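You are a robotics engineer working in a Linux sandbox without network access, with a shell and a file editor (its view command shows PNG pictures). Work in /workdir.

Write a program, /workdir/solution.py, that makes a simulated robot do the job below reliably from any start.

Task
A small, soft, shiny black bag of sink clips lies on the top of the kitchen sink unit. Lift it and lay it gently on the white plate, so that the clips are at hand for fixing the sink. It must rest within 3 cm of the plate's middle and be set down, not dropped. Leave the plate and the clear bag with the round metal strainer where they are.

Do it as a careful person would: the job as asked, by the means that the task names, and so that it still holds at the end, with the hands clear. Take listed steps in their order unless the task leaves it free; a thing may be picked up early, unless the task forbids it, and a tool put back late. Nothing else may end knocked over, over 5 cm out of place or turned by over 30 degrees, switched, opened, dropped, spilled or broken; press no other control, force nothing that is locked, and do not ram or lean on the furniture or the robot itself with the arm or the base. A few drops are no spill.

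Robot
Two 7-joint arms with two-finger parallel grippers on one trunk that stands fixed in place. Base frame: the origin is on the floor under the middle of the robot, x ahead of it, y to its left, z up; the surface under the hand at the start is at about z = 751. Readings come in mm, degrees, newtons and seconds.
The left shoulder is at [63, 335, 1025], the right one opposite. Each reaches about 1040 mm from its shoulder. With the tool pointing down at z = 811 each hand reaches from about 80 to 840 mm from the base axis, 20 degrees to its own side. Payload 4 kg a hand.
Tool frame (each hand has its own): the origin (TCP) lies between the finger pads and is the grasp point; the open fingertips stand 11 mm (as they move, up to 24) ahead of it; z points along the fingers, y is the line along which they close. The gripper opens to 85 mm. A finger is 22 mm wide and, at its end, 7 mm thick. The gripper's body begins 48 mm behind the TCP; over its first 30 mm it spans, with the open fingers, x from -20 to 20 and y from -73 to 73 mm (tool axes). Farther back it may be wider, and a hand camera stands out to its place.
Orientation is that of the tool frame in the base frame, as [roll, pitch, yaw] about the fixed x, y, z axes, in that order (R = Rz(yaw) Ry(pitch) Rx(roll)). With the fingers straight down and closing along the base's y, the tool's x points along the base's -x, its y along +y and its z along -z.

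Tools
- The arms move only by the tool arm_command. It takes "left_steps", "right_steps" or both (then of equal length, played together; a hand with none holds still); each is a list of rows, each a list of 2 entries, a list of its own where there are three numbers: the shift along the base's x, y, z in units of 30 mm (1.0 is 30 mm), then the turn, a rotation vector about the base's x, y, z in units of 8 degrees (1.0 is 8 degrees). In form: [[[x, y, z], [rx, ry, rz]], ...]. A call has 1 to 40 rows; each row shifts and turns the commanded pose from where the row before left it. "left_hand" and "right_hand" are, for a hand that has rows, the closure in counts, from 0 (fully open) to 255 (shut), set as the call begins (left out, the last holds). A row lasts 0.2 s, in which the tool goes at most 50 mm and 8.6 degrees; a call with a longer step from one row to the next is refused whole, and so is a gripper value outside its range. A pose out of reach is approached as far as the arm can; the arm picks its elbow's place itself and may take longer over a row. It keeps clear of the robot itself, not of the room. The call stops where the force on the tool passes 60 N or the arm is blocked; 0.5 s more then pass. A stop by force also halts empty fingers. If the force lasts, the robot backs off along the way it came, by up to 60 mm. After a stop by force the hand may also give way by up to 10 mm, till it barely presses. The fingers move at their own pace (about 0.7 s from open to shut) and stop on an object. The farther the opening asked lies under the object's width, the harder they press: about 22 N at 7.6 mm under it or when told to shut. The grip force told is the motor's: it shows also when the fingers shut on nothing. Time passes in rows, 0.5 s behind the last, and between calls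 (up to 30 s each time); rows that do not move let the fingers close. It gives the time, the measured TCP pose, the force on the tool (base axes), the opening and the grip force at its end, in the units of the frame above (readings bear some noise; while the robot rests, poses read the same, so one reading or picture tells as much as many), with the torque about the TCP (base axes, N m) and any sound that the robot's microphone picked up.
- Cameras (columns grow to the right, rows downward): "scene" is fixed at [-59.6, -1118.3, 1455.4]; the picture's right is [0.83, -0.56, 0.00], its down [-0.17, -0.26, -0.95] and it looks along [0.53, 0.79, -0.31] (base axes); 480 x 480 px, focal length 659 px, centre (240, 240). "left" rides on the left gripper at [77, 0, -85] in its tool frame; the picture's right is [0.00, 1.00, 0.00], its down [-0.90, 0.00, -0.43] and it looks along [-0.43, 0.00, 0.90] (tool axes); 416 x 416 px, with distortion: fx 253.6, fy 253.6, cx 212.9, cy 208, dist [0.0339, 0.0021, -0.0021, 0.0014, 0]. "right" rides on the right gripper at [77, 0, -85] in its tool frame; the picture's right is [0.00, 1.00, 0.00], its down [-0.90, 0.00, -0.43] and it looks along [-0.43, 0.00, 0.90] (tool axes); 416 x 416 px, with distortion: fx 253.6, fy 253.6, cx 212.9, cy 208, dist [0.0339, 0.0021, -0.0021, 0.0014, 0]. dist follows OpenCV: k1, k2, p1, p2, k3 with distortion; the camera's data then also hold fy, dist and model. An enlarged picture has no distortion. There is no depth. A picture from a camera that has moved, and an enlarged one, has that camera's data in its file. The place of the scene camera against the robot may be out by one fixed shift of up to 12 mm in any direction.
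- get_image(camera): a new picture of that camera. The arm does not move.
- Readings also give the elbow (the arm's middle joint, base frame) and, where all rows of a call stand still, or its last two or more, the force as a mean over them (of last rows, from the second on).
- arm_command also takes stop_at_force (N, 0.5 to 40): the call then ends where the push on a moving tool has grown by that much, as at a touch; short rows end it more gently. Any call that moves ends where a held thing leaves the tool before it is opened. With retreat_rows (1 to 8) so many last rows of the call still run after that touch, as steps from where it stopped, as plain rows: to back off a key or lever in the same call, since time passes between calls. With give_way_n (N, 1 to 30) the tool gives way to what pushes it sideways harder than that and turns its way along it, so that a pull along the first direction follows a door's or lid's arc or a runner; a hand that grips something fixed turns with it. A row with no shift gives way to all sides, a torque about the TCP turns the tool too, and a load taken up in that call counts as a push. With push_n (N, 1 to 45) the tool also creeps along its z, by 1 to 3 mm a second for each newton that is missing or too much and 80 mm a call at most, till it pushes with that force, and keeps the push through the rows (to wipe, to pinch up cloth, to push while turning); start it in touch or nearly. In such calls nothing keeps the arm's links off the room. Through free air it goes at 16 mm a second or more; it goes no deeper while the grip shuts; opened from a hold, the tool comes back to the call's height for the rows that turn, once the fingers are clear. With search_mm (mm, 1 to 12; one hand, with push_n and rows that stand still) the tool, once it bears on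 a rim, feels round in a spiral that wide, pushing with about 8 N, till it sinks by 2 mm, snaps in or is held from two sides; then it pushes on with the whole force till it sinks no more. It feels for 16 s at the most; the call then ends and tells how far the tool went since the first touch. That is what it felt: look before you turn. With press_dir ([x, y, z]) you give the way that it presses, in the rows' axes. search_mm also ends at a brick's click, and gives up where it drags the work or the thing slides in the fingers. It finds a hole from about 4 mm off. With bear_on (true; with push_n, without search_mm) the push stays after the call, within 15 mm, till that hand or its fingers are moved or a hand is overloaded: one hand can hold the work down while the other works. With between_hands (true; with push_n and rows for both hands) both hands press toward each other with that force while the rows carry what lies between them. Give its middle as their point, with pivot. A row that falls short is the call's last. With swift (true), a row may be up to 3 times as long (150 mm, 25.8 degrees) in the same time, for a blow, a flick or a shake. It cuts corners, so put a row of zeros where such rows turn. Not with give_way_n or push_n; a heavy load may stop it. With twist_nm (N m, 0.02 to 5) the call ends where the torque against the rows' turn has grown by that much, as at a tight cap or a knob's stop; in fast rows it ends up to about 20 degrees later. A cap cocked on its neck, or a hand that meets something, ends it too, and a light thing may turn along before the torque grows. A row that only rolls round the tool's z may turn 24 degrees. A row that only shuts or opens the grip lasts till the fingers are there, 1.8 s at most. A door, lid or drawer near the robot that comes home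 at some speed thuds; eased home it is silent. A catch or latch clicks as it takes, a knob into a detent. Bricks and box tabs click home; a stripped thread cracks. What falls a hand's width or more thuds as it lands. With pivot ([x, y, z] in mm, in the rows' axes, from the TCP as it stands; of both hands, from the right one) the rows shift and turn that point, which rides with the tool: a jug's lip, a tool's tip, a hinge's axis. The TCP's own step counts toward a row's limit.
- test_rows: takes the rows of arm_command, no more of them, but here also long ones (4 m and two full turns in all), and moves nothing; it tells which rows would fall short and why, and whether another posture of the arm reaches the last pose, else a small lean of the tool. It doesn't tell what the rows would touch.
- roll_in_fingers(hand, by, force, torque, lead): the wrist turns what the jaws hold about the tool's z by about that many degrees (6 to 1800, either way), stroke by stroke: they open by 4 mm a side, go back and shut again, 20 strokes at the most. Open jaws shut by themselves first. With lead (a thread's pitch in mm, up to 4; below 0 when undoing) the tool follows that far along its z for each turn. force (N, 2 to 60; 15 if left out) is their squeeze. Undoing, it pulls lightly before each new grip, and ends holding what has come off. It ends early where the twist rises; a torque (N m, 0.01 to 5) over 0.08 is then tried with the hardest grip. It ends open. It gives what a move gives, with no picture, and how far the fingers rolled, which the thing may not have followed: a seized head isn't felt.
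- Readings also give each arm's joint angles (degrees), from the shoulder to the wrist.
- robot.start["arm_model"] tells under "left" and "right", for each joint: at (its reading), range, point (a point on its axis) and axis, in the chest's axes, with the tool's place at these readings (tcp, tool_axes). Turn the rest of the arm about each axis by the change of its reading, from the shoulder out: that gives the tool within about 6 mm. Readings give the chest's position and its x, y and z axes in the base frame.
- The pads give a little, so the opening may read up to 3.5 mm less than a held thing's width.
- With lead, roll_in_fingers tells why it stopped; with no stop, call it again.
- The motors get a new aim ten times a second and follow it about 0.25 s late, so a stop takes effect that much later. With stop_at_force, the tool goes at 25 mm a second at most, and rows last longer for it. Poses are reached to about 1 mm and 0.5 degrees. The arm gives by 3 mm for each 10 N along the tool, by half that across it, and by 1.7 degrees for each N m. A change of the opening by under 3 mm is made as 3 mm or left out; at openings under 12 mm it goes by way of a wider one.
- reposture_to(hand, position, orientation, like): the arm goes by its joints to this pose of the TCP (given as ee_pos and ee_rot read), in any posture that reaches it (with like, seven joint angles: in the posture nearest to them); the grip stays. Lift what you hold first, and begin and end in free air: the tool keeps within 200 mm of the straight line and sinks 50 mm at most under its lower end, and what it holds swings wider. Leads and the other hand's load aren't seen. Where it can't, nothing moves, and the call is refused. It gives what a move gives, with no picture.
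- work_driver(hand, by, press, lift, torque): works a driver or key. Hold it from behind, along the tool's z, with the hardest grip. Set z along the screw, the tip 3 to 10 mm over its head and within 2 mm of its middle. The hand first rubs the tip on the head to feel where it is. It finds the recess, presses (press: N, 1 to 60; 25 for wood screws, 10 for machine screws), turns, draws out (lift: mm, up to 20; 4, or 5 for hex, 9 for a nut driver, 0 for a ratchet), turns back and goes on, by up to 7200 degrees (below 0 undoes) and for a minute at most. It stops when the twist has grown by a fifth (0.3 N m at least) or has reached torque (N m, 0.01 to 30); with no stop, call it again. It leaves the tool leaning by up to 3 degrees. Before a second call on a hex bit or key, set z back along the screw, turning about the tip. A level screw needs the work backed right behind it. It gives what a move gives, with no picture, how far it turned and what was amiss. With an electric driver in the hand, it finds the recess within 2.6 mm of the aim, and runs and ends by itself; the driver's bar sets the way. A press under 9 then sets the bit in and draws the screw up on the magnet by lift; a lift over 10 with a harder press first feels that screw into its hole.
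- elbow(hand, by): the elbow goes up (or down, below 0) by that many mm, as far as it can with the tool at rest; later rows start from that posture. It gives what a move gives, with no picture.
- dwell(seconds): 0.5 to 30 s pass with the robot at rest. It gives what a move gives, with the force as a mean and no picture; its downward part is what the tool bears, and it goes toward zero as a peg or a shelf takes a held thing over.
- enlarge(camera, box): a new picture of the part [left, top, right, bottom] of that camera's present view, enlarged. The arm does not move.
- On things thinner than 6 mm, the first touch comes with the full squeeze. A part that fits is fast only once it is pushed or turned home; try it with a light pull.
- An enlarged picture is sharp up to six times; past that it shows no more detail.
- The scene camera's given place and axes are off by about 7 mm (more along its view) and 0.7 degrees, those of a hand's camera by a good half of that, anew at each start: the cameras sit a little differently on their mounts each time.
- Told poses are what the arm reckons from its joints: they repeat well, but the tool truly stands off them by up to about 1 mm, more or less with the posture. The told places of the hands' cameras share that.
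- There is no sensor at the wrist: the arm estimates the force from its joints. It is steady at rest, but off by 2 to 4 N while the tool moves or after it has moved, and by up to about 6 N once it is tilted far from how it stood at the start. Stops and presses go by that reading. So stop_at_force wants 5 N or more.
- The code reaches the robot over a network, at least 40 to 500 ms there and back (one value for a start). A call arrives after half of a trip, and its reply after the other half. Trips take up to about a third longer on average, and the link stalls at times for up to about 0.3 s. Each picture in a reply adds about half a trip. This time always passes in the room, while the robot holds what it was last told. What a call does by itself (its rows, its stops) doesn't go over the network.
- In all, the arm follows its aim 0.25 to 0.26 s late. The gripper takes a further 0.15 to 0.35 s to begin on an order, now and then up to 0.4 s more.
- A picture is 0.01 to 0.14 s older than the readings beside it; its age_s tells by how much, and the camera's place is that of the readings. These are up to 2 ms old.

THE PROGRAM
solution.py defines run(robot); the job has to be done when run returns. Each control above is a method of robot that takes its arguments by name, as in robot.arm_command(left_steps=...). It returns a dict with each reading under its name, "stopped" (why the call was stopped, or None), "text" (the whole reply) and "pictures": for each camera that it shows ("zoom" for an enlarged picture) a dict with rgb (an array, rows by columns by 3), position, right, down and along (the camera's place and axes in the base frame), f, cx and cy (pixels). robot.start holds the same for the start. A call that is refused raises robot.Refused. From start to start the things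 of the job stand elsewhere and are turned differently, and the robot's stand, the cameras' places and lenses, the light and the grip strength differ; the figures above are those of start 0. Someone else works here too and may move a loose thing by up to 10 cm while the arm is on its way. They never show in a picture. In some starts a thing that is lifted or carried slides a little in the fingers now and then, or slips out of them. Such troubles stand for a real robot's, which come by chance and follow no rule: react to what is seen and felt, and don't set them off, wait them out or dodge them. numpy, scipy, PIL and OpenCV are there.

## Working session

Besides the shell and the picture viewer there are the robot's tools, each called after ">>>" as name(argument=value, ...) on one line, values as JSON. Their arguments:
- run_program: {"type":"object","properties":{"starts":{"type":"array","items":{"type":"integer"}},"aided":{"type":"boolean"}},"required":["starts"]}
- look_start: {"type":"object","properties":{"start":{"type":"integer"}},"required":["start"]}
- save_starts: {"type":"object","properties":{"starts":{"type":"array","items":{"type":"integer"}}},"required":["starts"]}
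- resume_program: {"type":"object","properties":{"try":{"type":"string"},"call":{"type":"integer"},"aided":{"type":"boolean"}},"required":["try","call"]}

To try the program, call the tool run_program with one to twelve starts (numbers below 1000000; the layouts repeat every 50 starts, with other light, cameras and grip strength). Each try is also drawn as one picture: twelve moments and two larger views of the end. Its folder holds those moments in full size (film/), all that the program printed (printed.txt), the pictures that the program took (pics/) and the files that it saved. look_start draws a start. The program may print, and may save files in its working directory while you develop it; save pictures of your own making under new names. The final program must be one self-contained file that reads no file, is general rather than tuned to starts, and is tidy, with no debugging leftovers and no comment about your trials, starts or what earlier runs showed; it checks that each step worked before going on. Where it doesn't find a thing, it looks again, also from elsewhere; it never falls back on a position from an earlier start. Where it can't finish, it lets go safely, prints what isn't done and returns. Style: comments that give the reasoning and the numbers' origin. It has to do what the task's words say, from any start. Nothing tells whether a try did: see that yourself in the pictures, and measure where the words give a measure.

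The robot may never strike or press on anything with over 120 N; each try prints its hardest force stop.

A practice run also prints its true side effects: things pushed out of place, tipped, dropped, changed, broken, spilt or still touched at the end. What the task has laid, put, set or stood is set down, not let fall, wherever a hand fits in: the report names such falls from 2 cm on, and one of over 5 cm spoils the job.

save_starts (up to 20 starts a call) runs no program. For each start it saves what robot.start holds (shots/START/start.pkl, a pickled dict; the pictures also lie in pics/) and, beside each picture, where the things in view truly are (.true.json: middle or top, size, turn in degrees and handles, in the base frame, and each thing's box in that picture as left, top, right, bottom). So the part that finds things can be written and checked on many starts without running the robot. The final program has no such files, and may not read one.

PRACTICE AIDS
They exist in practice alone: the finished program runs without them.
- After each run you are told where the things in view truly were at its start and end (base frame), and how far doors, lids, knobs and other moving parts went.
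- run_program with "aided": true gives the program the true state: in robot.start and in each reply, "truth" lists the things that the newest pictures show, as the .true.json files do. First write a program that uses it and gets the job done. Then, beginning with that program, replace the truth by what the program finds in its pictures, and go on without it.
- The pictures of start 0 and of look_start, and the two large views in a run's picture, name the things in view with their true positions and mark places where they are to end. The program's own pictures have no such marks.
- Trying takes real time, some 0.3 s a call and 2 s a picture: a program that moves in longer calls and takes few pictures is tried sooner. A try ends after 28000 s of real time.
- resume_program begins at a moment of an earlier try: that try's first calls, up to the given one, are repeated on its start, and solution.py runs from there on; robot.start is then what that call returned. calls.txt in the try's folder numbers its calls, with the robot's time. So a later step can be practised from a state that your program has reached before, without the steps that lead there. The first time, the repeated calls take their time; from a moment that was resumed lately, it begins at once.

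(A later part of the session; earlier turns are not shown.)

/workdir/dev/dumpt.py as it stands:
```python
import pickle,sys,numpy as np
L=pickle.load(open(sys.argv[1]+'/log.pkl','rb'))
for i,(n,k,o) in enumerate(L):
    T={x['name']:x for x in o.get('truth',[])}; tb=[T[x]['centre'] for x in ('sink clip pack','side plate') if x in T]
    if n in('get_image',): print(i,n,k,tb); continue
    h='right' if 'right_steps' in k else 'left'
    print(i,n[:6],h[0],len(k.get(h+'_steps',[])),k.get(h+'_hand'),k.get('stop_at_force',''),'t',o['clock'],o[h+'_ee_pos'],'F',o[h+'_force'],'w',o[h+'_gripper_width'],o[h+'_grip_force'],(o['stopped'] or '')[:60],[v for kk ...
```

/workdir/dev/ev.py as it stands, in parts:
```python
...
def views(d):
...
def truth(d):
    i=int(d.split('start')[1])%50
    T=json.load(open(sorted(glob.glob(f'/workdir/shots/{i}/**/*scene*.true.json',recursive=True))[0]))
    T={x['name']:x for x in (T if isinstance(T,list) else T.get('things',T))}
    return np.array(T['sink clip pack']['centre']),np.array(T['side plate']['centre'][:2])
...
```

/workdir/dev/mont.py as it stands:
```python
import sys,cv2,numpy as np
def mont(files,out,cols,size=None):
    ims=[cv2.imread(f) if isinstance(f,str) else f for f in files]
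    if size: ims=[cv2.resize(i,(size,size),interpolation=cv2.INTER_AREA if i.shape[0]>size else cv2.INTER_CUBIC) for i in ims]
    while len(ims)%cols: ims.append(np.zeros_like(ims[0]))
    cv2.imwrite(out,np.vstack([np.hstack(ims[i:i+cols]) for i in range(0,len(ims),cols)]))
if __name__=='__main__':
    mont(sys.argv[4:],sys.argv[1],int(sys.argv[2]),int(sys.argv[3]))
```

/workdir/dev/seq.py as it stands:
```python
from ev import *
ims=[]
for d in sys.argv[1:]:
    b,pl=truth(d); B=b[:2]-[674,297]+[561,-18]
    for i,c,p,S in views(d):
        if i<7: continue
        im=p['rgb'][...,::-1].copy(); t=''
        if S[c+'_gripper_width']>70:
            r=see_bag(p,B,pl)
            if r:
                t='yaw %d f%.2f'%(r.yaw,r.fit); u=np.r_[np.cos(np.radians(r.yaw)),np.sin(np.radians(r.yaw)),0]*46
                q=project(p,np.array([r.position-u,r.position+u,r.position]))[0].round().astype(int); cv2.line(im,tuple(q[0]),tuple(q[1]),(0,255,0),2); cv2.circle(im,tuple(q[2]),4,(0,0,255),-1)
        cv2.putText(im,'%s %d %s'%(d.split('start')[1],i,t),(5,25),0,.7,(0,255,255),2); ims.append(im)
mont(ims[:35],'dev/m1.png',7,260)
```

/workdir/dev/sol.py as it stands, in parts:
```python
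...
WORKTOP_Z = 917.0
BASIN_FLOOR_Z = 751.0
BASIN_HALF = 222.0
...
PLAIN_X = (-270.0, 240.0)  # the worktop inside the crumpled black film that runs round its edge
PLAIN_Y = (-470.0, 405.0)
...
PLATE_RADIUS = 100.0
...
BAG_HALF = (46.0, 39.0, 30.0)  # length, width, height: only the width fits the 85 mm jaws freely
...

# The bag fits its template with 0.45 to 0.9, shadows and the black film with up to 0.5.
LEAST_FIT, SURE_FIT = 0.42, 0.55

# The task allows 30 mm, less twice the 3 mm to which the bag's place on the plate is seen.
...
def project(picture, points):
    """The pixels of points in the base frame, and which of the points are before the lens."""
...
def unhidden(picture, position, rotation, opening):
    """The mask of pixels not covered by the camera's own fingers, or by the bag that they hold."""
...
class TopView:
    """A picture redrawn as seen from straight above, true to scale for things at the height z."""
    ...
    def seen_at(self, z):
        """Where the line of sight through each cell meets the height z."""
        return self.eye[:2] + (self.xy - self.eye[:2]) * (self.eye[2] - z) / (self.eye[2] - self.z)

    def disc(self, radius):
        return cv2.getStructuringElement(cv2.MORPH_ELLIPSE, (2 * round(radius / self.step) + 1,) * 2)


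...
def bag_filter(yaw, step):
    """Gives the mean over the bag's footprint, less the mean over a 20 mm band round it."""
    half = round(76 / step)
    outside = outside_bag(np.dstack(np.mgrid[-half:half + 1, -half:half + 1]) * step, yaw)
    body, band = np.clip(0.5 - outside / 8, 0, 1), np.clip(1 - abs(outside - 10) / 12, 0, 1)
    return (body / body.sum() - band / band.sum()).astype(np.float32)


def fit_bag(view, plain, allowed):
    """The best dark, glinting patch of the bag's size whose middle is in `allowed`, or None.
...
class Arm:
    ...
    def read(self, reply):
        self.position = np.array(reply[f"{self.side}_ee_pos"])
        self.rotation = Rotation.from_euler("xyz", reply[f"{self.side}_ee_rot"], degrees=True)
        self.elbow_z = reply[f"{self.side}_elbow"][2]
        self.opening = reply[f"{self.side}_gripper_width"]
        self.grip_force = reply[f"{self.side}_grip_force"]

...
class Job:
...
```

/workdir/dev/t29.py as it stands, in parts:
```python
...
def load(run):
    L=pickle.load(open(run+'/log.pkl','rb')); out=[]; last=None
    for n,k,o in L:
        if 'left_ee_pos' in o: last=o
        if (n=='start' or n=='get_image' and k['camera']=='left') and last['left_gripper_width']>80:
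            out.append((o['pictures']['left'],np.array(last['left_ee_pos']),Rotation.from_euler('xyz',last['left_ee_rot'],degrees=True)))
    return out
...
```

```bash
cd /workdir && python dev/dumpt.py runs/046_start1611 | cut -c1-200 | sed -n 13,60p; python dev/seq.py runs/046_start1611
```

```text
12 arm_co l 5 140  t 24.5 [622.6, 351.1, 957.9] F [-1.4, 2.2, 5.7] w 41.2 15.6   [[630.0, 351.0, 952.0], [328.0, -288.0, 927.0]]
13 arm_co l 6 140  t 26.3 [621.4, 351.8, 1011.7] F [-1.1, 2.1, -0.9] w 40.4 11.9   [[628.0, 351.0, 1003.0], [328.0, -288.0, 927.0]]
14 arm_co l 22 140  t 31.4 [373.1, -134.0, 1011.6] F [0.2, 2.5, -0.2] w 40.4 11.4   [[376.0, -139.0, 1002.0], [328.0, -288.0, 927.0]]
15 arm_co l 2 0  t 32.9 [350.6, -177.2, 1011.4] F [-1.7, 2.2, -0.5] w 85.2 0.0   [[354.0, -112.0, 771.0], [328.0, -288.0, 927.0]]
16 arm_co l 3 0  t 34.2 [350.6, -177.1, 1011.4] F [-1.8, 2.2, -0.5] w 85.2 0.1   [[354.0, -111.0, 772.0], [328.0, -288.0, 927.0]]
17 arm_co l 4 140  t 36.2 [350.6, -177.1, 1011.4] F [-1.8, 2.3, -0.4] w 38.4 0.0   [[354.0, -111.0, 772.0], [328.0, -288.0, 927.0]]
18 arm_co l 5 175  t 38.2 [350.6, -177.1, 1011.4] F [-1.8, 2.1, -0.4] w 26.4 0.1   [[354.0, -111.0, 772.0], [328.0, -288.0, 927.0]]
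19 arm_co l 5 210  t 40.3 [350.6, -177.1, 1011.4] F [-1.8, 2.2, -0.5] w 15.2 0.1   [[354.0, -111.0, 772.0], [328.0, -288.0, 927.0]]
20 arm_co l 5 0  t 42.9 [350.6, -177.1, 1011.4] F [-1.8, 2.2, -0.5] w 85.2 0.1   [[354.0, -111.0, 772.0], [328.0, -288.0, 927.0]]
21 arm_co l 3 0  t 44.2 [350.8, -176.8, 1042.3] F [-1.7, 1.6, -0.1] w 85.2 0.1   [[354.0, -111.0, 772.0], [328.0, -288.0, 927.0]]
22 get_image {'camera': 'left'} [[354.0, -111.0, 772.0], [328.0, -288.0, 927.0]]
23 arm_co l 4 0  t 46.4 [383.0, -293.9, 1046.4] F [-1.3, 1.8, 0.8] w 85.2 0.0   [[354.0, -111.0, 772.0], [328.0, -288.0, 927.0]]
24 get_image {'camera': 'left'} [[354.0, -111.0, 772.0], [328.0, -288.0, 927.0]]
25 arm_co l 5 0  t 48.5 [583.5, -293.8, 1046.8] F [-1.6, 1.1, 0.0] w 85.2 0.1   [[354.0, -111.0, 772.0], [328.0, -288.0, 927.0]]
26 get_image {'camera': 'left'} [[354.0, -111.0, 772.0], [328.0, -288.0, 927.0]]
27 arm_co l 6 0  t 50.8 [571.5, -73.3, 1047.0] F [-0.9, 1.4, 0.8] w 85.2 0.0   [[354.0, -111.0, 772.0], [328.0, -288.0, 927.0]]
28 get_image {'camera': 'left'} [[354.0, -111.0, 772.0], [328.0, -288.0, 927.0]]
29 arm_co l 5 0  t 53.0 [572.6, 106.7, 1047.4] F [-1.6, 1.2, 1.3] w 85.2 0.0   [[354.0, -111.0, 772.0], [328.0, -288.0, 927.0]]
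30 get_image {'camera': 'left'} [[354.0, -111.0, 772.0], [328.0, -288.0, 927.0]]
31 arm_co l 5 0  t 55.0 [422.7, 37.1, 1046.8] F [-0.7, 2.1, 0.0] w 85.2 0.1   [[354.0, -111.0, 772.0], [328.0, -288.0, 927.0]]
32 get_image {'camera': 'left'} [[354.0, -111.0, 772.0], [328.0, -288.0, 927.0]]
33 elbow l 0 None  t 56.7 [422.7, 36.8, 1047.1] F [-0.5, 1.3, 0.6] w 85.2 0.2   [[354.0, -111.0, 772.0], [328.0, -288.0, 927.0]]
34 arm_co l 8 0  t 59.1 [422.4, 326.4, 1046.8] F [-0.1, 0.0, -0.2] w 85.2 0.0   [[354.0, -111.0, 772.0], [328.0, -288.0, 927.0]]
35 get_image {'camera': 'left'} [[354.0, -111.0, 772.0], [328.0, -288.0, 927.0]]
36 arm_co l 5 0  t 61.5 [622.8, 326.8, 1046.7] F [-1.7, 2.2, 0.6] w 85.2 0.1   [[354.0, -111.0, 772.0], [328.0, -288.0, 927.0]]
37 get_image {'camera': 'left'} [[354.0, -111.0, 772.0], [328.0, -288.0, 927.0]]
```

View /workdir/dev/m1.png

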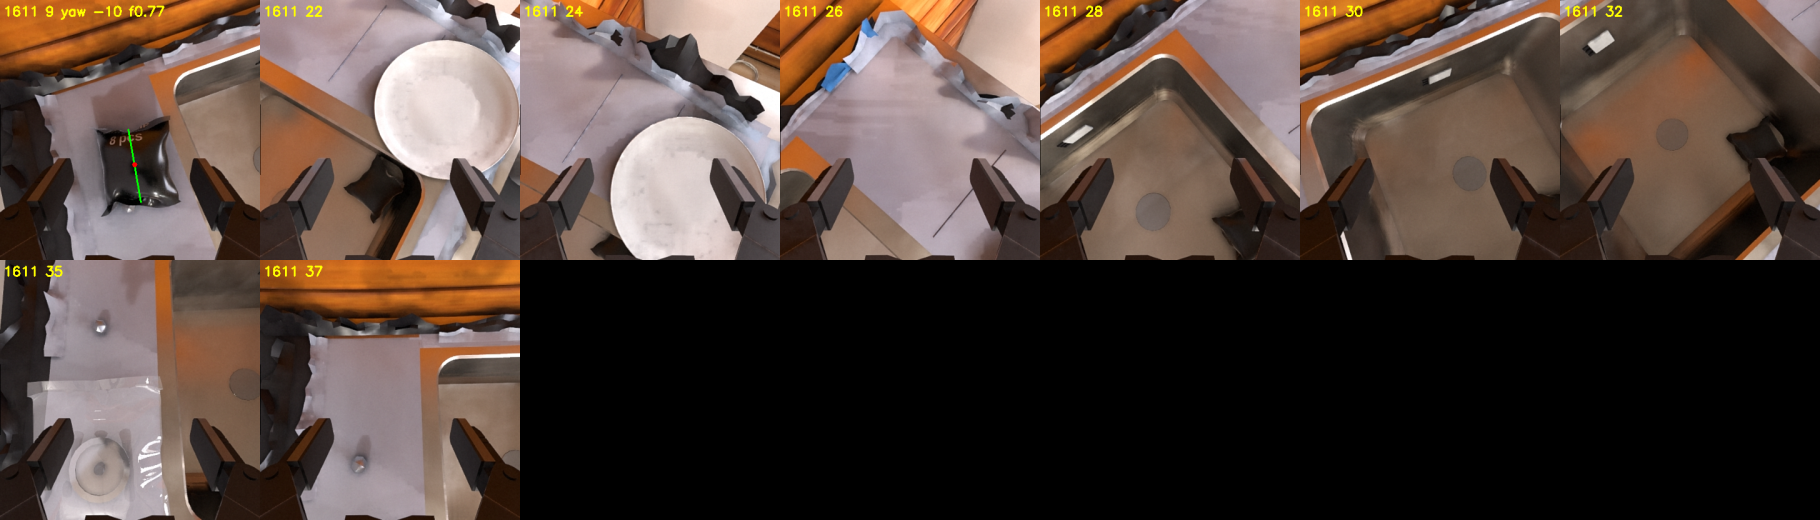

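```bash
cd /workdir && cat dev/t20.py; cat > dev/t43.py <<'EOF'
from ev import *
import sol
sol.LEAST_FIT=0
d=sys.argv[1]; ims=[]
b,pl=truth(d); B=b[:2]-[674,297]+[561,-18]
for i,c,p,S in views(d):
    if i not in map(int,sys.argv[2:]): continue
    def off_basin(xy): return abs(xy - B).max(axis=-1) - BASIN_HALF
    view = TopView(p, BASIN_FLOOR_Z + BAG_HALF[2], B, (300, 300))
    plain = (off_basin(view.seen_at(BASIN_FLOOR_Z)) < -12) & (off_basin(view.seen_at(WORKTOP_Z)) < -7)
    allowed = off_basin(view.xy) < -20
    r=sol.fit_bag(view,plain,allowed); print(i,r)
    plain = plain & view.valid
    light = cv2.GaussianBlur(np.log(view.rgb[..., 1] + 5), (0, 0), 1.0)
    shade = cv2.morphologyEx(light, cv2.MORPH_OPEN, view.disc(8))
    weight = allowed * np.clip(cv2.dilate((light - shade) * plain, view.disc(30)) / 0.55, 0.5, 1)
    ims.append((255*(view.rgb[...,::-1]/255)**.5).astype('uint8'))
    ims.append(np.dstack([weight*255]*3).astype('uint8'))
    for shadow in (.35,.75):
        dark = np.clip((np.percentile(shade[plain], 65) - shade - shadow) / 0.4, 0, 1)
        dark = np.where(plain, dark, np.where(view.valid, np.minimum(dark, 0.5), 0.4)).astype(np.float32)
        ims.append(np.dstack([dark*255]*3).astype('uint8'))
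        print(shadow,max(cv2.filter2D(dark, -1, bag_filter(y, view.step)).max() for y in range(-90,90,10)))
mont(ims,'dev/m1.png',4,400)
EOF
python dev/t43.py runs/046_start1611 22 32
```

```text
from ev import *
import sol,collections
from multiprocessing import Pool
G=pickle.load(open('dev/G.pkl','rb'))
def one(i): e=G[i]; return sol.see_bag(e['p'],e['B'],e['pl'])
def evaluate(one,draw=True):
    with Pool() as P: R=P.map(one,range(len(G)))
    C=collections.Counter(); ims=[]; err=collections.defaultdict(list)
    for e,r in zip(G,R):
        where='basin' if e['bag'][2]<850 else 'top'; near=np.linalg.norm(e['tcp']-e['bag'])<125
        v='full' if e['vis']>.85 else 'part' if e['vis']>.3 else 'no'
        res='miss' if r is None else 'hit' if np.linalg.norm(r.position-e['bag'])<45 else 'FALSE'
        C[where,v,res]+=1
        if res=='hit' and near: err[where].append(np.linalg.norm((r.position-e['bag'])[:2]))
        if res=='FALSE' or (res=='miss' and v=='full'):
            p=e['p']; im=(255*(p['rgb'][...,::-1]/255.)**.6).astype('uint8').copy()
            cv2.circle(im,tuple(project(p,e['bag'][None])[0][0].round().astype(int).clip(-999,999).tolist()),5,(255,255,0),-1)
            if r: cv2.circle(im,tuple(project(p,r.position[None])[0][0].round().astype(int).tolist()),5,(0,0,255),-1)
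            cv2.putText(im,'%s %d %s %s'%(e['d'][-3:],e['i'],res,'%.2f'%r.fit if r else ''),(5,25),0,.8,(0,255,255),2); ims.append(im)
    print(sorted(C.items())); print({k:np.percentile(v,[50,90,100]).round() for k,v in err.items()})
    if draw and ims: mont(ims[:35],'dev/m1.png',7,270)
if __name__=='__main__': evaluate(one)
22 Bag(position=array([ 348.5, -143. ,  781. ]), yaw=0, fit=np.float32(0.37278053))
0.35 0.57231563
0.75 0.5931338
32 Bag(position=array([ 356., -128.,  781.]), yaw=0, fit=np.float32(0.40148076))
0.35 0.4809593
0.75 0.5068352
```

View /workdir/dev/m1.png

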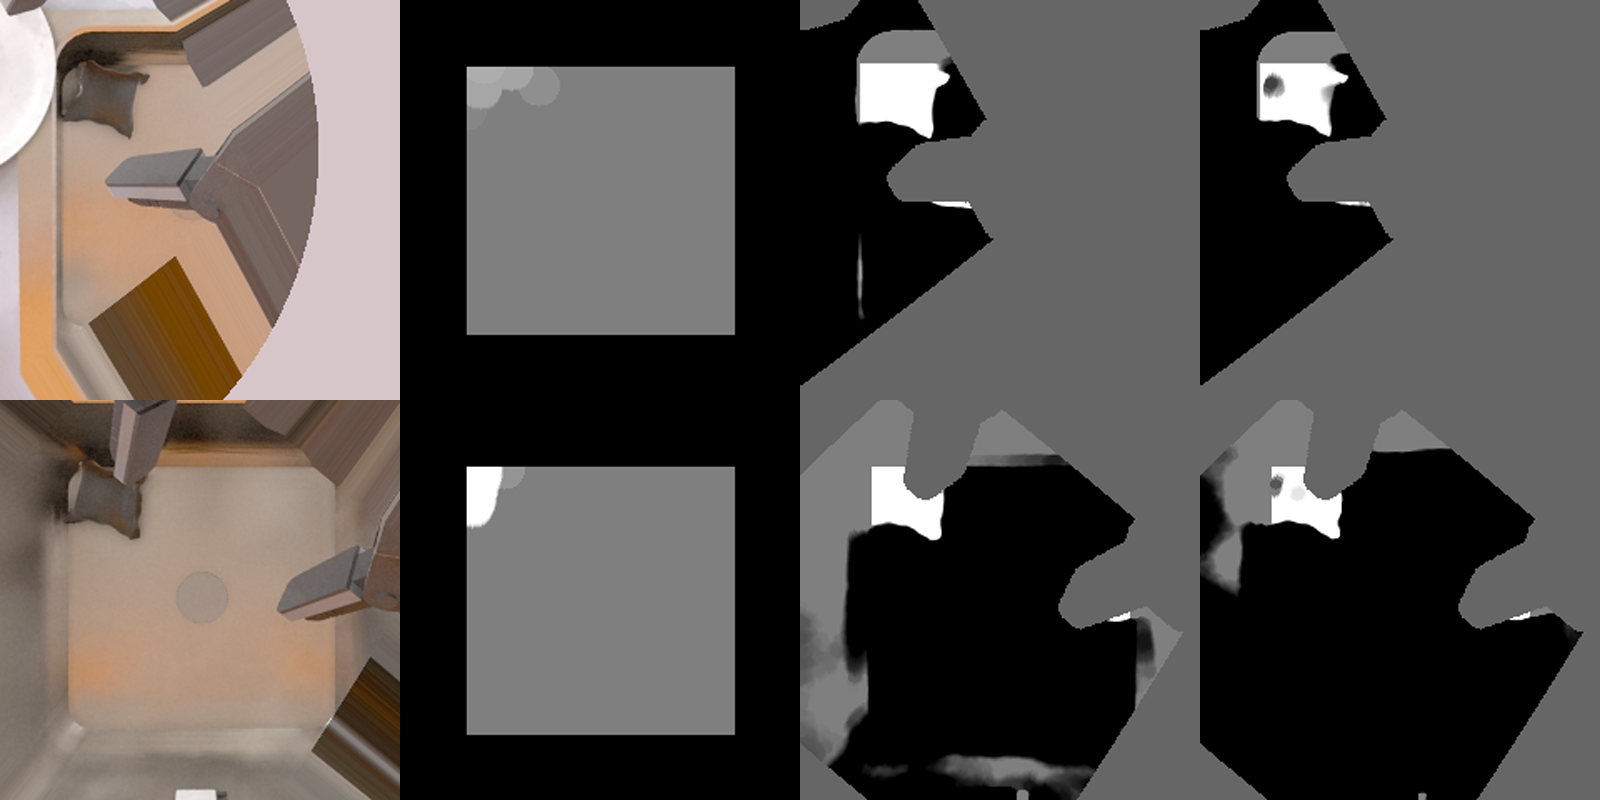

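```bash
cd /workdir && cat dev/gather.py; nproc
```

```text
# ---- development: drop the bag somewhere and take pictures all round
def _gather(self):
    rng = np.random.default_rng(int(abs(self.robot.start['left_ee_pos'][0] * 1000)))
    self.find_basin(); self.find_plate(); self.take_working_posture()
    self.left.look()
    self.pick_up()
    a = self.left.aim[0]; b = np.append(self.plate, CARRY_Z)
    f = rng.uniform(0.2, 0.8)
    self.carry(a + f * (b - a), pointing_at(self.plate))
    self.left.set_fingers(0)
    self.left.move(self.left.at_height(CARRY_Z + 30))
    r = self.robot.get_image(camera='left')
    t = np.array([x for x in r['truth'] if x['name'] == 'sink clip pack'][0]['centre'], float)
    for xy in ((110, 290), (60, 70), (-90, 0), (60, -110), (-130, -330), (70, -330)):
        place = np.append(self.basin + xy, LOOK_Z)
        self.travel(place, pointing_at(place)); self.left.look()
    for p in (t + [*rng.normal(0, 8, 2), 0], np.array([*(self.basin + rng.uniform([-100, -130], [110, 130])), 781.])):
        try:
            position, rotation = plan_grasp(self.basin, self.plate, Bag(p, rng.uniform(-90, 90), 1))
        except Unfinished:
            continue
        self.travel(position + [0, 0, LOOK_HEIGHT], rotation); self.left.look()
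    return 0
Job.do = _gather
Job.draw_back = lambda self: None
2
```

```bash
cd /workdir && grep -l "G.pkl" dev/*.py; cat $(grep -l "dump.*G.pkl" dev/*.py); ls -la dev/G.pkl; free -g
```

```text
dev/t19.py
dev/t20.py
dev/t21.py
dev/t25.py
dev/t32.py
from ev import *
import sol
E=[e for e in pickle.load(open('dev/E.pkl','rb')) if e['c']=='left' and e['w']>70]
seen=set(); G=[]
for e in E:
    k=(e['d'],tuple(e['tcp']))
    if k in seen: continue
    seen.add(k); G.append(e)
    p=e['p']; a=np.radians(np.arange(0,360,30)); pts=e['bag']+np.r_[np.c_[35*np.cos(a),35*np.sin(a),0*a],np.c_[15*np.cos(a),15*np.sin(a),0*a]]
    px,ok=project(p,pts); q=px.round().astype(int); ins=ok&(q>=0).all(1)&(q<416).all(1); q=q.clip(0,415)
    vis=ins&(p['unhidden'][q[:,1],q[:,0]]>0)
    if e['bag'][2]<850:
        eye=p['position']
        if eye[2]>917:
            at=eye[:2]+(pts[:,:2]-eye[:2])*(eye[2]-917)/(eye[2]-pts[0,2]); vis&=abs(at-e['B']).max(1)<222
    e['vis']=vis.mean()
pickle.dump(G,open('dev/G.pkl','wb')); print(len(G))
-rw-r--r-- 1 agent agent 424124187 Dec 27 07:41 dev/G.pkl
               total        used        free      shared  buff/cache   available
Mem:               3           0           3           0           0           3
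Swap:              0           0           0
```

```bash
cd /workdir && cat > dev/t44.py <<'EOF'
from ev import *
import sol,collections
from multiprocessing import Pool
cv2.setNumThreads(1)
FL=(0.5,0.65,0.8,1.0)
def fits(view, plain, allowed):
    plain = plain & view.valid
    if plain.sum() * view.step ** 2 < 12000: return None
    light = cv2.GaussianBlur(np.log(view.rgb[..., 1] + 5), (0, 0), 1.0)
    shade = cv2.morphologyEx(light, cv2.MORPH_OPEN, view.disc(8))
    g=cv2.dilate((light - shade) * plain, view.disc(30)) / 0.55
    F=[]
    for shadow in (0.35, 0.75):
        dark = np.clip((np.percentile(shade[plain], 65) - shade - shadow) / 0.4, 0, 1)
        dark = np.where(plain, dark, np.where(view.valid, np.minimum(dark, 0.5), 0.4)).astype(np.float32)
        F.append(np.max([cv2.filter2D(dark, -1, bag_filter(yaw, view.step)) for yaw in range(-90, 90, 30)],0))
    F=np.max(F,0)*allowed; out=[]
    for fl in FL:
        f=F*np.clip(g,fl,1); k=np.unravel_index(f.argmax(),f.shape); out.append((np.append(view.xy[k],view.z),f.max()))
    return out
def both(picture,basin,plate):
    def off_basin(xy): return abs(xy - basin).max(axis=-1) - BASIN_HALF
    view = TopView(picture, WORKTOP_Z + BAG_HALF[2], basin, (380, 600))
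    behind = view.seen_at(WORKTOP_Z)
    x, y = np.moveaxis(behind - basin, -1, 0)
    plain = (off_basin(behind) > 3) & (PLAIN_X[0] < x) & (x < PLAIN_X[1]) & (PLAIN_Y[0] < y) & (y < PLAIN_Y[1])
    plain |= np.linalg.norm(behind - plate, axis=-1) < PLATE_RADIUS
    a = fits(view, plain, off_basin(view.xy) > -20)
    view = TopView(picture, BASIN_FLOOR_Z + BAG_HALF[2], basin, (300, 300))
    plain = (off_basin(view.seen_at(BASIN_FLOOR_Z)) < -12) & (off_basin(view.seen_at(WORKTOP_Z)) < -7)
    return a, fits(view, plain, off_basin(view.xy) < -20)
def one(d):
    out=[]
    try: L=pickle.load(open(d+'/log.pkl','rb'))
    except Exception: return out
    if 'truth' not in L[0][2]: return out
    T={x['name']:x for x in L[0][2]['truth']}
    if 'sink clip pack' not in T: return out
    B=np.array(T['sink clip pack']['centre'][:2])-[674,297]+[561,-18]
    for i,c,p,S in views(d):
        if c!='left' or i<5 or S['left_gripper_width']<70: continue
        if 'shift' in p: p=dict(p,position=p['position']-p['shift']); p['unhidden']=unhidden(p,np.array(S['left_ee_pos']),Rotation.from_euler('xyz',S['left_ee_rot'],degrees=True),85)
        T.update({x['name']:x for x in L[i][2].get('truth',[])})
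        bag=np.array(T['sink clip pack']['centre']); pl=np.array(T['side plate']['centre'][:2])
        if bag[2]>975: continue
        a=np.radians(np.arange(0,360,30)); pts=bag+np.r_[np.c_[35*np.cos(a),35*np.sin(a),0*a],np.c_[15*np.cos(a),15*np.sin(a),0*a]]
        px,ok=project(p,pts); q=px.round().astype(int); ins=ok&(q>=0).all(1)&(q<416).all(1); q=q.clip(0,415)
        vis=ins&(p['unhidden'][q[:,1],q[:,0]]>0)
        if bag[2]<850 and p['position'][2]>917:
            eye=p['position']; at=eye[:2]+(pts[:,:2]-eye[:2])*(eye[2]-917)/(eye[2]-pts[0,2]); vis&=abs(at-B).max(1)<222
        out.append(dict(d=d,i=i,bag=bag,vis=vis.mean(),res=both(p,B,pl),B=B))
    return out
if __name__=='__main__':
    ds=[d for d in sorted(glob.glob('runs/0*')) if 13<=int(d[5:8])<=25 or int(d[5:8])>=46]
    with Pool(2) as P: res=sum(P.map(one,ds,1),[])
    pickle.dump(res,open('dev/J.pkl','wb')); print(len(res))
EOF
time python dev/t44.py
cat > dev/t45.py <<'EOF'
import pickle,numpy as np
J=pickle.load(open('dev/J.pkl','rb'))
for lvl,name in enumerate(('top','basin')):
  for k,fl in enumerate((.5,.65,.8,1)):
    hit=[];false=[]
    for e in J:
        r=e['res'][lvl]
        if not r: continue
        pos,f=r[k]
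        if np.linalg.norm(pos-e['bag'])<50:
            if e['vis']>.85: hit.append(f)
        elif e['vis']<.1 : false.append(f)
    print(name,fl,len(hit),'hit',np.percentile(hit,[0,2,5,10,50]).round(2),len(false),'false',np.percentile(false,[50,80,90,97,100]).round(2))
EOF
python dev/t45.py
```

```text
899
top 0.5 565 hit [0.28 0.52 0.59 0.63 0.71] 99 false [0.15 0.21 0.26 0.45 0.48]
top 0.65 565 hit [0.33 0.52 0.59 0.63 0.71] 99 false [0.18 0.24 0.28 0.45 0.48]
top 0.8 565 hit [0.41 0.53 0.6  0.63 0.71] 99 false [0.22 0.27 0.32 0.45 0.48]
top 1 565 hit [0.44 0.53 0.6  0.64 0.72] 99 false [0.27 0.32 0.39 0.46 0.59]
basin 0.5 163 hit [0.36 0.38 0.47 0.52 0.65] 62 false [0.12 0.14 0.18 0.29 0.43]
basin 0.65 161 hit [0.36 0.42 0.48 0.52 0.65] 63 false [0.15 0.17 0.22 0.35 0.43]
basin 0.8 158 hit [0.4  0.47 0.51 0.55 0.66] 64 false [0.19 0.2  0.27 0.36 0.44]
basin 1 155 hit [0.44 0.54 0.57 0.59 0.68] 64 false [0.24 0.25 0.33 0.43 0.55]
real	1m2.664s
user	1m57.054s
sys	0m5.367s
```

```bash
cd /workdir && python - <<'EOF'
s=open('dev/sol.py').read()
a='''# The bag fits its template with 0.45 to 0.9, shadows and the black film with up to 0.5.
LEAST_FIT, SURE_FIT = 0.42, 0.55
'''
b='''# The bag fits its template with 0.35 (no glint, in the basin) to 0.9, shadows and the black film with up to 0.5.
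LEAST_FIT, SURE_FIT = 0.33, 0.55
'''
assert a in s
open('dev/sol.py','w').write(s.replace(a,b))
EOF
cat > dev/x3.py <<'EOF'


# ---- development: resume in the attempts loop
import pickle as _pk
class _Log:
    def __init__(s, r):
        s.r = r; s.start = r.start; s.Refused = r.Refused; s.log = [('start', {}, r.start)]
    def __getattr__(s, n):
        def call(**k):
            o = getattr(s.r, n)(**k); s.log.append((n, k, o))
            return o
        return call
def camera_error(*a): return 0.0
_run = run
def _fb(self): self.basin = np.array(BASIN, float)
def _fp(self):
    self.plate = np.array(PLATE, float)
    self.take_working_posture = lambda: delattr(self, 'take_working_posture')
Job.find_basin, Job.find_plate = _fb, _fp
def run(robot):
    for s in ('left', 'right'): robot.start['pictures'].setdefault(s, None)
    L = _Log(robot)
    try: _run(L)
    finally: _pk.dump(L.log, open('log.pkl', 'wb'))
EOF
(cat dev/sol.py dev/x3.py; echo "BASIN=(511,32); PLATE=(328,-288)") > solution.py
```

```text
(no output)
```

>>> resume_program(try="046_start1611", call=21, aided=true)

```text
start 1611: the program ran to its end; ended at 143 s after 48 calls; force stops 0; side effects: none; picture: runs/047_start1611/film.png
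truly, at the start (base frame, mm): sink clip pack middle [624.0, 347.0, 947.0]; side plate middle [328.0, -288.0, 927.0], turned -57.0 degrees; strainer kit bag middle [370.0, 370.0, 935.0]; bagged sink strainer middle [370.0, 370.0, 928.0], turned -90.0 degrees
truly, at the end (base frame, mm): sink clip pack middle [341.0, -299.0, 953.0]; side plate middle [328.0, -288.0, 927.0], turned -57.0 degrees
Looking for the bag again: it is not in the fingers.
Done: the bag lies 15 mm from the plate's middle.
```

```bash
cd /workdir && python dev/dumpt.py runs/047_start1611 | cut -c1-220 | sed -n 14,60p; (cat dev/sol.py dev/fault.py; echo "KINDS=['slip']; FRAC=(0.15,1)") > solution.py
```

```text
13 arm_co l 8 0  t 59.4 [420.4, 322.1, 1046.7] F [-0.5, 0.9, 1.4] w 85.2 0.0   [[354.0, -111.0, 772.0], [328.0, -288.0, 927.0]]
14 get_image {'camera': 'left'} [[354.0, -111.0, 772.0], [328.0, -288.0, 927.0]]
15 arm_co l 5 0  t 62.0 [621.1, 322.3, 1047.0] F [-2.1, 1.1, 0.1] w 85.2 0.1   [[354.0, -111.0, 772.0], [328.0, -288.0, 927.0]]
16 get_image {'camera': 'left'} [[354.0, -111.0, 772.0], [328.0, -288.0, 927.0]]
17 arm_co l 13 0  t 66.8 [373.6, -106.5, 1012.1] F [-0.7, 1.8, 0.5] w 85.2 0.1   [[354.0, -111.0, 772.0], [328.0, -288.0, 927.0]]
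18 arm_co l 28 0 15 t 73.1 [373.7, -106.0, 874.5] F [-1.8, 2.4, 1.1] w 85.2 0.1   [[354.0, -111.0, 772.0], [328.0, -288.0, 927.0]]
19 get_image {'camera': 'left'} [[354.0, -111.0, 772.0], [328.0, -288.0, 927.0]]
20 arm_co l 4 0  t 75.7 [373.7, -105.5, 1011.8] F [-0.8, 1.8, -1.6] w 85.2 0.1   [[354.0, -111.0, 772.0], [328.0, -288.0, 927.0]]
21 arm_co l 21 0  t 80.6 [379.7, -93.5, 1010.8] F [-1.0, 1.3, 0.9] w 85.2 0.0   [[354.0, -111.0, 772.0], [328.0, -288.0, 927.0]]
22 arm_co l 28 0 15 t 86.8 [380.2, -92.9, 873.4] F [-1.0, 1.5, 0.9] w 85.2 0.1   [[354.0, -111.0, 772.0], [328.0, -288.0, 927.0]]
23 arm_co l 9 0 15 t 89.2 [380.1, -93.2, 831.3] F [-0.4, 1.8, 1.8] w 85.2 0.0   [[354.0, -110.0, 772.0], [328.0, -288.0, 927.0]]
24 arm_co l 11 0 10 t 92.1 [381.2, -93.3, 780.0] F [-0.1, 3.6, 7.6] w 85.6 0.0   [[359.0, -115.0, 773.0], [328.0, -288.0, 927.0]]
25 arm_co l 5 140  t 93.7 [380.6, -93.1, 787.1] F [-1.6, 1.0, 1.6] w 38.4 5.0   [[367.0, -123.0, 781.0], [328.0, -288.0, 927.0]]
26 arm_co l 23 140  t 96.7 [379.5, -93.4, 904.4] F [-1.5, 1.9, -2.1] w 37.2 0.1 stopped in row 13 (left hand): the held thing left the tool;  [[386.0, -117.0, 785.0], [328.0, -288.0, 927.0]]
27 arm_co l 5 175  t 98.7 [379.8, -93.6, 904.5] F [-0.4, 2.5, -0.7] w 27.2 0.1   [[385.0, -118.0, 784.0], [328.0, -288.0, 927.0]]
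28 arm_co l 5 210  t 100.7 [379.8, -93.6, 904.5] F [-0.4, 2.4, -0.7] w 15.2 0.1   [[385.0, -118.0, 784.0], [328.0, -288.0, 927.0]]
29 arm_co l 5 0  t 103.4 [379.8, -93.6, 904.5] F [-0.4, 2.5, -0.7] w 85.2 0.0   [[385.0, -118.0, 784.0], [328.0, -288.0, 927.0]]
30 arm_co l 10 0  t 106.0 [379.7, -93.5, 1042.4] F [-1.2, 2.0, -1.1] w 85.2 0.1   [[385.0, -118.0, 784.0], [328.0, -288.0, 927.0]]
31 get_image {'camera': 'left'} [[385.0, -118.0, 784.0], [328.0, -288.0, 927.0]]
32 arm_co l 3 0  t 108.0 [390.8, -116.8, 1012.3] F [-0.6, 1.4, 1.2] w 85.2 0.1   [[385.0, -118.0, 784.0], [328.0, -288.0, 927.0]]
33 arm_co l 28 0 15 t 114.3 [390.8, -117.3, 875.2] F [-1.3, 0.8, 1.3] w 85.2 0.0   [[385.0, -118.0, 784.0], [328.0, -288.0, 927.0]]
34 get_image {'camera': 'left'} [[385.0, -118.0, 784.0], [328.0, -288.0, 927.0]]
35 arm_co l 9 0 15 t 117.1 [394.1, -111.9, 832.4] F [-1.0, 1.5, 0.5] w 85.2 0.1   [[386.0, -119.0, 781.0], [328.0, -288.0, 927.0]]
36 arm_co l 11 0 10 t 120.0 [395.0, -112.4, 778.2] F [-1.5, 1.8, 1.5] w 85.2 0.0   [[389.0, -122.0, 781.0], [328.0, -288.0, 927.0]]
37 arm_co l 5 140  t 121.6 [394.6, -112.2, 790.1] F [-1.9, 2.6, 2.4] w 40.8 13.1   [[393.0, -128.0, 787.0], [328.0, -288.0, 927.0]]
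38 arm_co l 23 140  t 126.8 [393.5, -112.6, 1011.3] F [-0.5, 1.8, -2.9] w 39.6 11.2   [[392.0, -128.0, 1006.0], [328.0, -288.0, 927.0]]
39 arm_co l 7 140  t 129.2 [309.5, -246.5, 1011.7] F [-0.9, 1.5, -1.2] w 39.6 10.7   [[317.0, -260.0, 1006.0], [328.0, -288.0, 927.0]]
40 get_image {'camera': 'left'} [[317.0, -260.0, 1006.0], [328.0, -288.0, 927.0]]
41 arm_co l 2 140  t 131.1 [329.8, -287.4, 1010.6] F [-1.4, 1.2, -1.4] w 39.6 9.8   [[338.0, -300.0, 1005.0], [328.0, -288.0, 927.0]]
42 arm_co l 15 140 5 t 134.5 [330.1, -287.4, 966.3] F [-0.3, 0.8, 0.8] w 39.6 11.0 stopped in row 14 (left hand): the force on the tool changed  [[338.0, -301.0, 962.0], [328.0, -288.0, 927.0]]
43 arm_co l 5 0  t 136.9 [329.9, -287.2, 961.9] F [-2.3, 1.7, 2.3] w 84.8 0.1   [[341.0, -299.0, 953.0], [328.0, -288.0, 927.0]]
44 arm_co l 9 0  t 139.4 [329.6, -287.4, 1046.2] F [-0.4, 1.0, -0.8] w 84.8 0.1   [[340.0, -299.0, 953.0], [328.0, -288.0, 927.0]]
45 get_image {'camera': 'left'} [[340.0, -299.0, 953.0], [328.0, -288.0, 927.0]]
46 arm_co l 4 0  t 141.4 [305.8, -231.7, 1045.8] F [-1.2, 0.1, 0.4] w 84.8 0.1   [[341.0, -299.0, 953.0], [328.0, -288.0, 927.0]]
47 get_image {'camera': 'left'} [[341.0, -299.0, 953.0], [328.0, -288.0, 927.0]]
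48 arm_co l 3 0  t 143.4 [266.2, -139.9, 1074.2] F [-0.2, 2.4, -0.7] w 84.8 0.0   [[341.0, -299.0, 953.0], [328.0, -288.0, 927.0]]
```

>>> run_program(starts=[1612,1613,1614,1615,1616,1617,1618,1619,1651,1655,1660,1661], aided=true)

```text
start 1612: the program ran to its end; ended at 71 s after 36 calls; force stops 0; side effects: none; picture: runs/048_start1612/film.png
truly, at the start (base frame, mm): sink clip pack middle [674.0, 347.0, 947.0]; side plate middle [626.0, -298.0, 927.0], turned 132.0 degrees; strainer kit bag middle [420.0, 370.0, 935.0]; bagged sink strainer middle [420.0, 370.0, 928.0], turned -90.0 degrees
truly, at the end (base frame, mm): sink clip pack middle [632.0, -295.0, 949.0]; side plate middle [626.0, -298.0, 927.0], turned 132.0 degrees
fault slip 0.91
Looking for the bag again: it is not in the fingers.
Done: the bag lies 9 mm from the plate's middle.

start 1613: the program ran to its end; ended at 80 s after 39 calls; force stops 0; side effects: none; picture: runs/048_start1613/film.png
truly, at the start (base frame, mm): sink clip pack middle [624.0, 347.0, 947.0]; side plate middle [515.0, -303.0, 927.0], turned 58.0 degrees; strainer kit bag middle [370.0, 370.0, 935.0]; bagged sink strainer middle [370.0, 370.0, 928.0], turned -90.0 degrees
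truly, at the end (base frame, mm): sink clip pack middle [517.0, -306.0, 949.0]; side plate middle [515.0, -303.0, 927.0], turned 57.0 degrees
fault slip 0.59
Looking for the bag again: it is not in the fingers.
Done: the bag lies 4 mm from the plate's middle.

start 1614: the program ran to its end; ended at 81 s after 36 calls; force stops 0; side effects: none; picture: runs/048_start1614/film.png
truly, at the start (base frame, mm): sink clip pack middle [624.0, 297.0, 947.0]; side plate middle [579.0, -328.0, 927.0], turned 162.0 degrees; strainer kit bag middle [370.0, 320.0, 935.0]; bagged sink strainer middle [370.0, 320.0, 928.0], turned -90.0 degrees
truly, at the end (base frame, mm): sink clip pack middle [578.0, -327.0, 949.0]; side plate middle [579.0, -328.0, 927.0], turned 162.0 degrees
fault slip 0.89
Looking for the bag again: it is not in the fingers.
Done: the bag lies 3 mm from the plate's middle.

start 1615: the program ran to its end; ended at 76 s after 39 calls; force stops 0; side effects: none; picture: runs/048_start1615/film.png
truly, at the start (base frame, mm): sink clip pack middle [674.0, 347.0, 947.0]; side plate middle [466.0, -287.0, 927.0], turned -157.0 degrees; strainer kit bag middle [420.0, 370.0, 935.0]; bagged sink strainer middle [420.0, 370.0, 928.0], turned -90.0 degrees
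truly, at the end (base frame, mm): sink clip pack middle [466.0, -292.0, 949.0]; side plate middle [466.0, -287.0, 927.0], turned -157.0 degrees
fault slip 0.28
Looking for the bag again: it is not in the fingers.
Done: the bag lies 6 mm from the plate's middle.

start 1616: the program ran to its end; ended at 82 s after 39 calls; force stops 0; side effects: none; picture: runs/048_start1616/film.png
truly, at the start (base frame, mm): sink clip pack middle [624.0, 397.0, 947.0]; side plate middle [630.0, -270.0, 927.0], turned 175.0 degrees; strainer kit bag middle [370.0, 420.0, 935.0]; bagged sink strainer middle [370.0, 420.0, 928.0], turned -90.0 degrees
truly, at the end (base frame, mm): sink clip pack middle [638.0, -274.0, 949.0]; side plate middle [630.0, -270.0, 927.0], turned 175.0 degrees
fault slip 0.65
Looking for the bag again: it is not in the fingers.
Done: the bag lies 11 mm from the plate's middle.

start 1617: the program ran to its end; ended at 144 s after 67 calls; force stops 0; side effects: none; picture: runs/048_start1617/film.png
truly, at the start (base frame, mm): sink clip pack middle [674.0, 297.0, 947.0]; side plate middle [415.0, -337.0, 927.0], turned -147.0 degrees; strainer kit bag middle [420.0, 320.0, 935.0]; bagged sink strainer middle [420.0, 320.0, 928.0], turned -90.0 degrees
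truly, at the end (base frame, mm): sink clip pack middle [400.0, -371.0, 950.0]; side plate middle [396.0, -361.0, 927.0], turned -147.0 degrees
fault slip 0.77
Looking for the bag again: it is not in the fingers.
Looking for the bag again: it is not in the fingers.
Done: the bag lies 13 mm from the plate's middle.

start 1618: the program ran to its end; ended at 91 s after 39 calls; force stops 0; side effects: none; picture: runs/048_start1618/film.png
truly, at the start (base frame, mm): sink clip pack middle [774.0, 347.0, 947.0]; side plate middle [561.0, -301.0, 927.0], turned 112.0 degrees; strainer kit bag middle [520.0, 370.0, 935.0]; bagged sink strainer middle [520.0, 370.0, 928.0], turned -90.0 degrees
truly, at the end (base frame, mm): sink clip pack middle [564.0, -304.0, 949.0]; side plate middle [561.0, -301.0, 927.0], turned 112.0 degrees
fault slip 0.2
Looking for the bag again: it is not in the fingers.
Done: the bag lies 6 mm from the plate's middle.

start 1619: the program ran to its end; ended at 82 s after 39 calls; force stops 0; side effects: none; picture: runs/048_start1619/film.png
truly, at the start (base frame, mm): sink clip pack middle [724.0, 297.0, 947.0]; side plate middle [404.0, -341.0, 927.0], turned -30.0 degrees; strainer kit bag middle [470.0, 320.0, 935.0]; bagged sink strainer middle [470.0, 320.0, 928.0], turned -90.0 degrees
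truly, at the end (base frame, mm): sink clip pack middle [407.0, -347.0, 948.0]; side plate middle [404.0, -341.0, 927.0], turned -30.0 degrees
fault slip 0.62
Looking for the bag again: it is not in the fingers.
Done: the bag lies 12 mm from the plate's middle.

start 1651: the program ran to its end; ended at 91 s after 39 calls; force stops 0; side effects: none; picture: runs/048_start1651/film.png
truly, at the start (base frame, mm): sink clip pack middle [674.0, 347.0, 947.0]; side plate middle [409.0, -300.0, 927.0], turned 175.0 degrees; strainer kit bag middle [420.0, 370.0, 935.0]; bagged sink strainer middle [420.0, 370.0, 928.0], turned -90.0 degrees
truly, at the end (base frame, mm): sink clip pack middle [410.0, -301.0, 950.0]; side plate middle [409.0, -300.0, 927.0], turned 175.0 degrees
fault slip 0.25
Looking for the bag again: it is not in the fingers.
Done: the bag lies 7 mm from the plate's middle.

start 1655: the program ran to its end; ended at 85 s after 41 calls; force stops 0; side effects: none; picture: runs/048_start1655/film.png
truly, at the start (base frame, mm): sink clip pack middle [674.0, 347.0, 947.0]; side plate middle [665.0, -315.0, 927.0], turned 65.0 degrees; strainer kit bag middle [420.0, 370.0, 935.0]; bagged sink strainer middle [420.0, 370.0, 928.0], turned -90.0 degrees
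truly, at the end (base frame, mm): sink clip pack middle [668.0, -302.0, 945.0]; side plate middle [665.0, -315.0, 927.0], turned 65.0 degrees
fault slip 0.74
Looking for the bag again: it is not in the fingers.
Done: the bag lies 12 mm from the plate's middle.

start 1660: the program ran to its end; ended at 94 s after 40 calls; force stops 0; side effects: none; picture: runs/048_start1660/film.png
truly, at the start (base frame, mm): sink clip pack middle [624.0, 397.0, 947.0]; side plate middle [354.0, -221.0, 927.0], turned 8.0 degrees; strainer kit bag middle [370.0, 420.0, 935.0]; bagged sink strainer middle [370.0, 420.0, 928.0], turned -90.0 degrees
truly, at the end (base frame, mm): sink clip pack middle [357.0, -225.0, 949.0]; side plate middle [354.0, -221.0, 927.0], turned 8.0 degrees
fault slip 0.69
Looking for the bag again: it is not in the fingers.
Done: the bag lies 6 mm from the plate's middle.

start 1661: the program ran to its end; ended at 192 s after 79 calls; force stops 0; side effects: none; picture: runs/048_start1661/film.png
truly, at the start (base frame, mm): sink clip pack middle [624.0, 347.0, 947.0]; side plate middle [328.0, -288.0, 927.0], turned -57.0 degrees; strainer kit bag middle [370.0, 370.0, 935.0]; bagged sink strainer middle [370.0, 370.0, 928.0], turned -90.0 degrees
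truly, at the end (base frame, mm): sink clip pack middle [328.0, -282.0, 948.0]; side plate middle [328.0, -288.0, 927.0], turned -57.0 degrees
fault slip 0.72
Looking for the bag again: it is not in the fingers.
Done: the bag lies 18 mm from the plate's middle.
```

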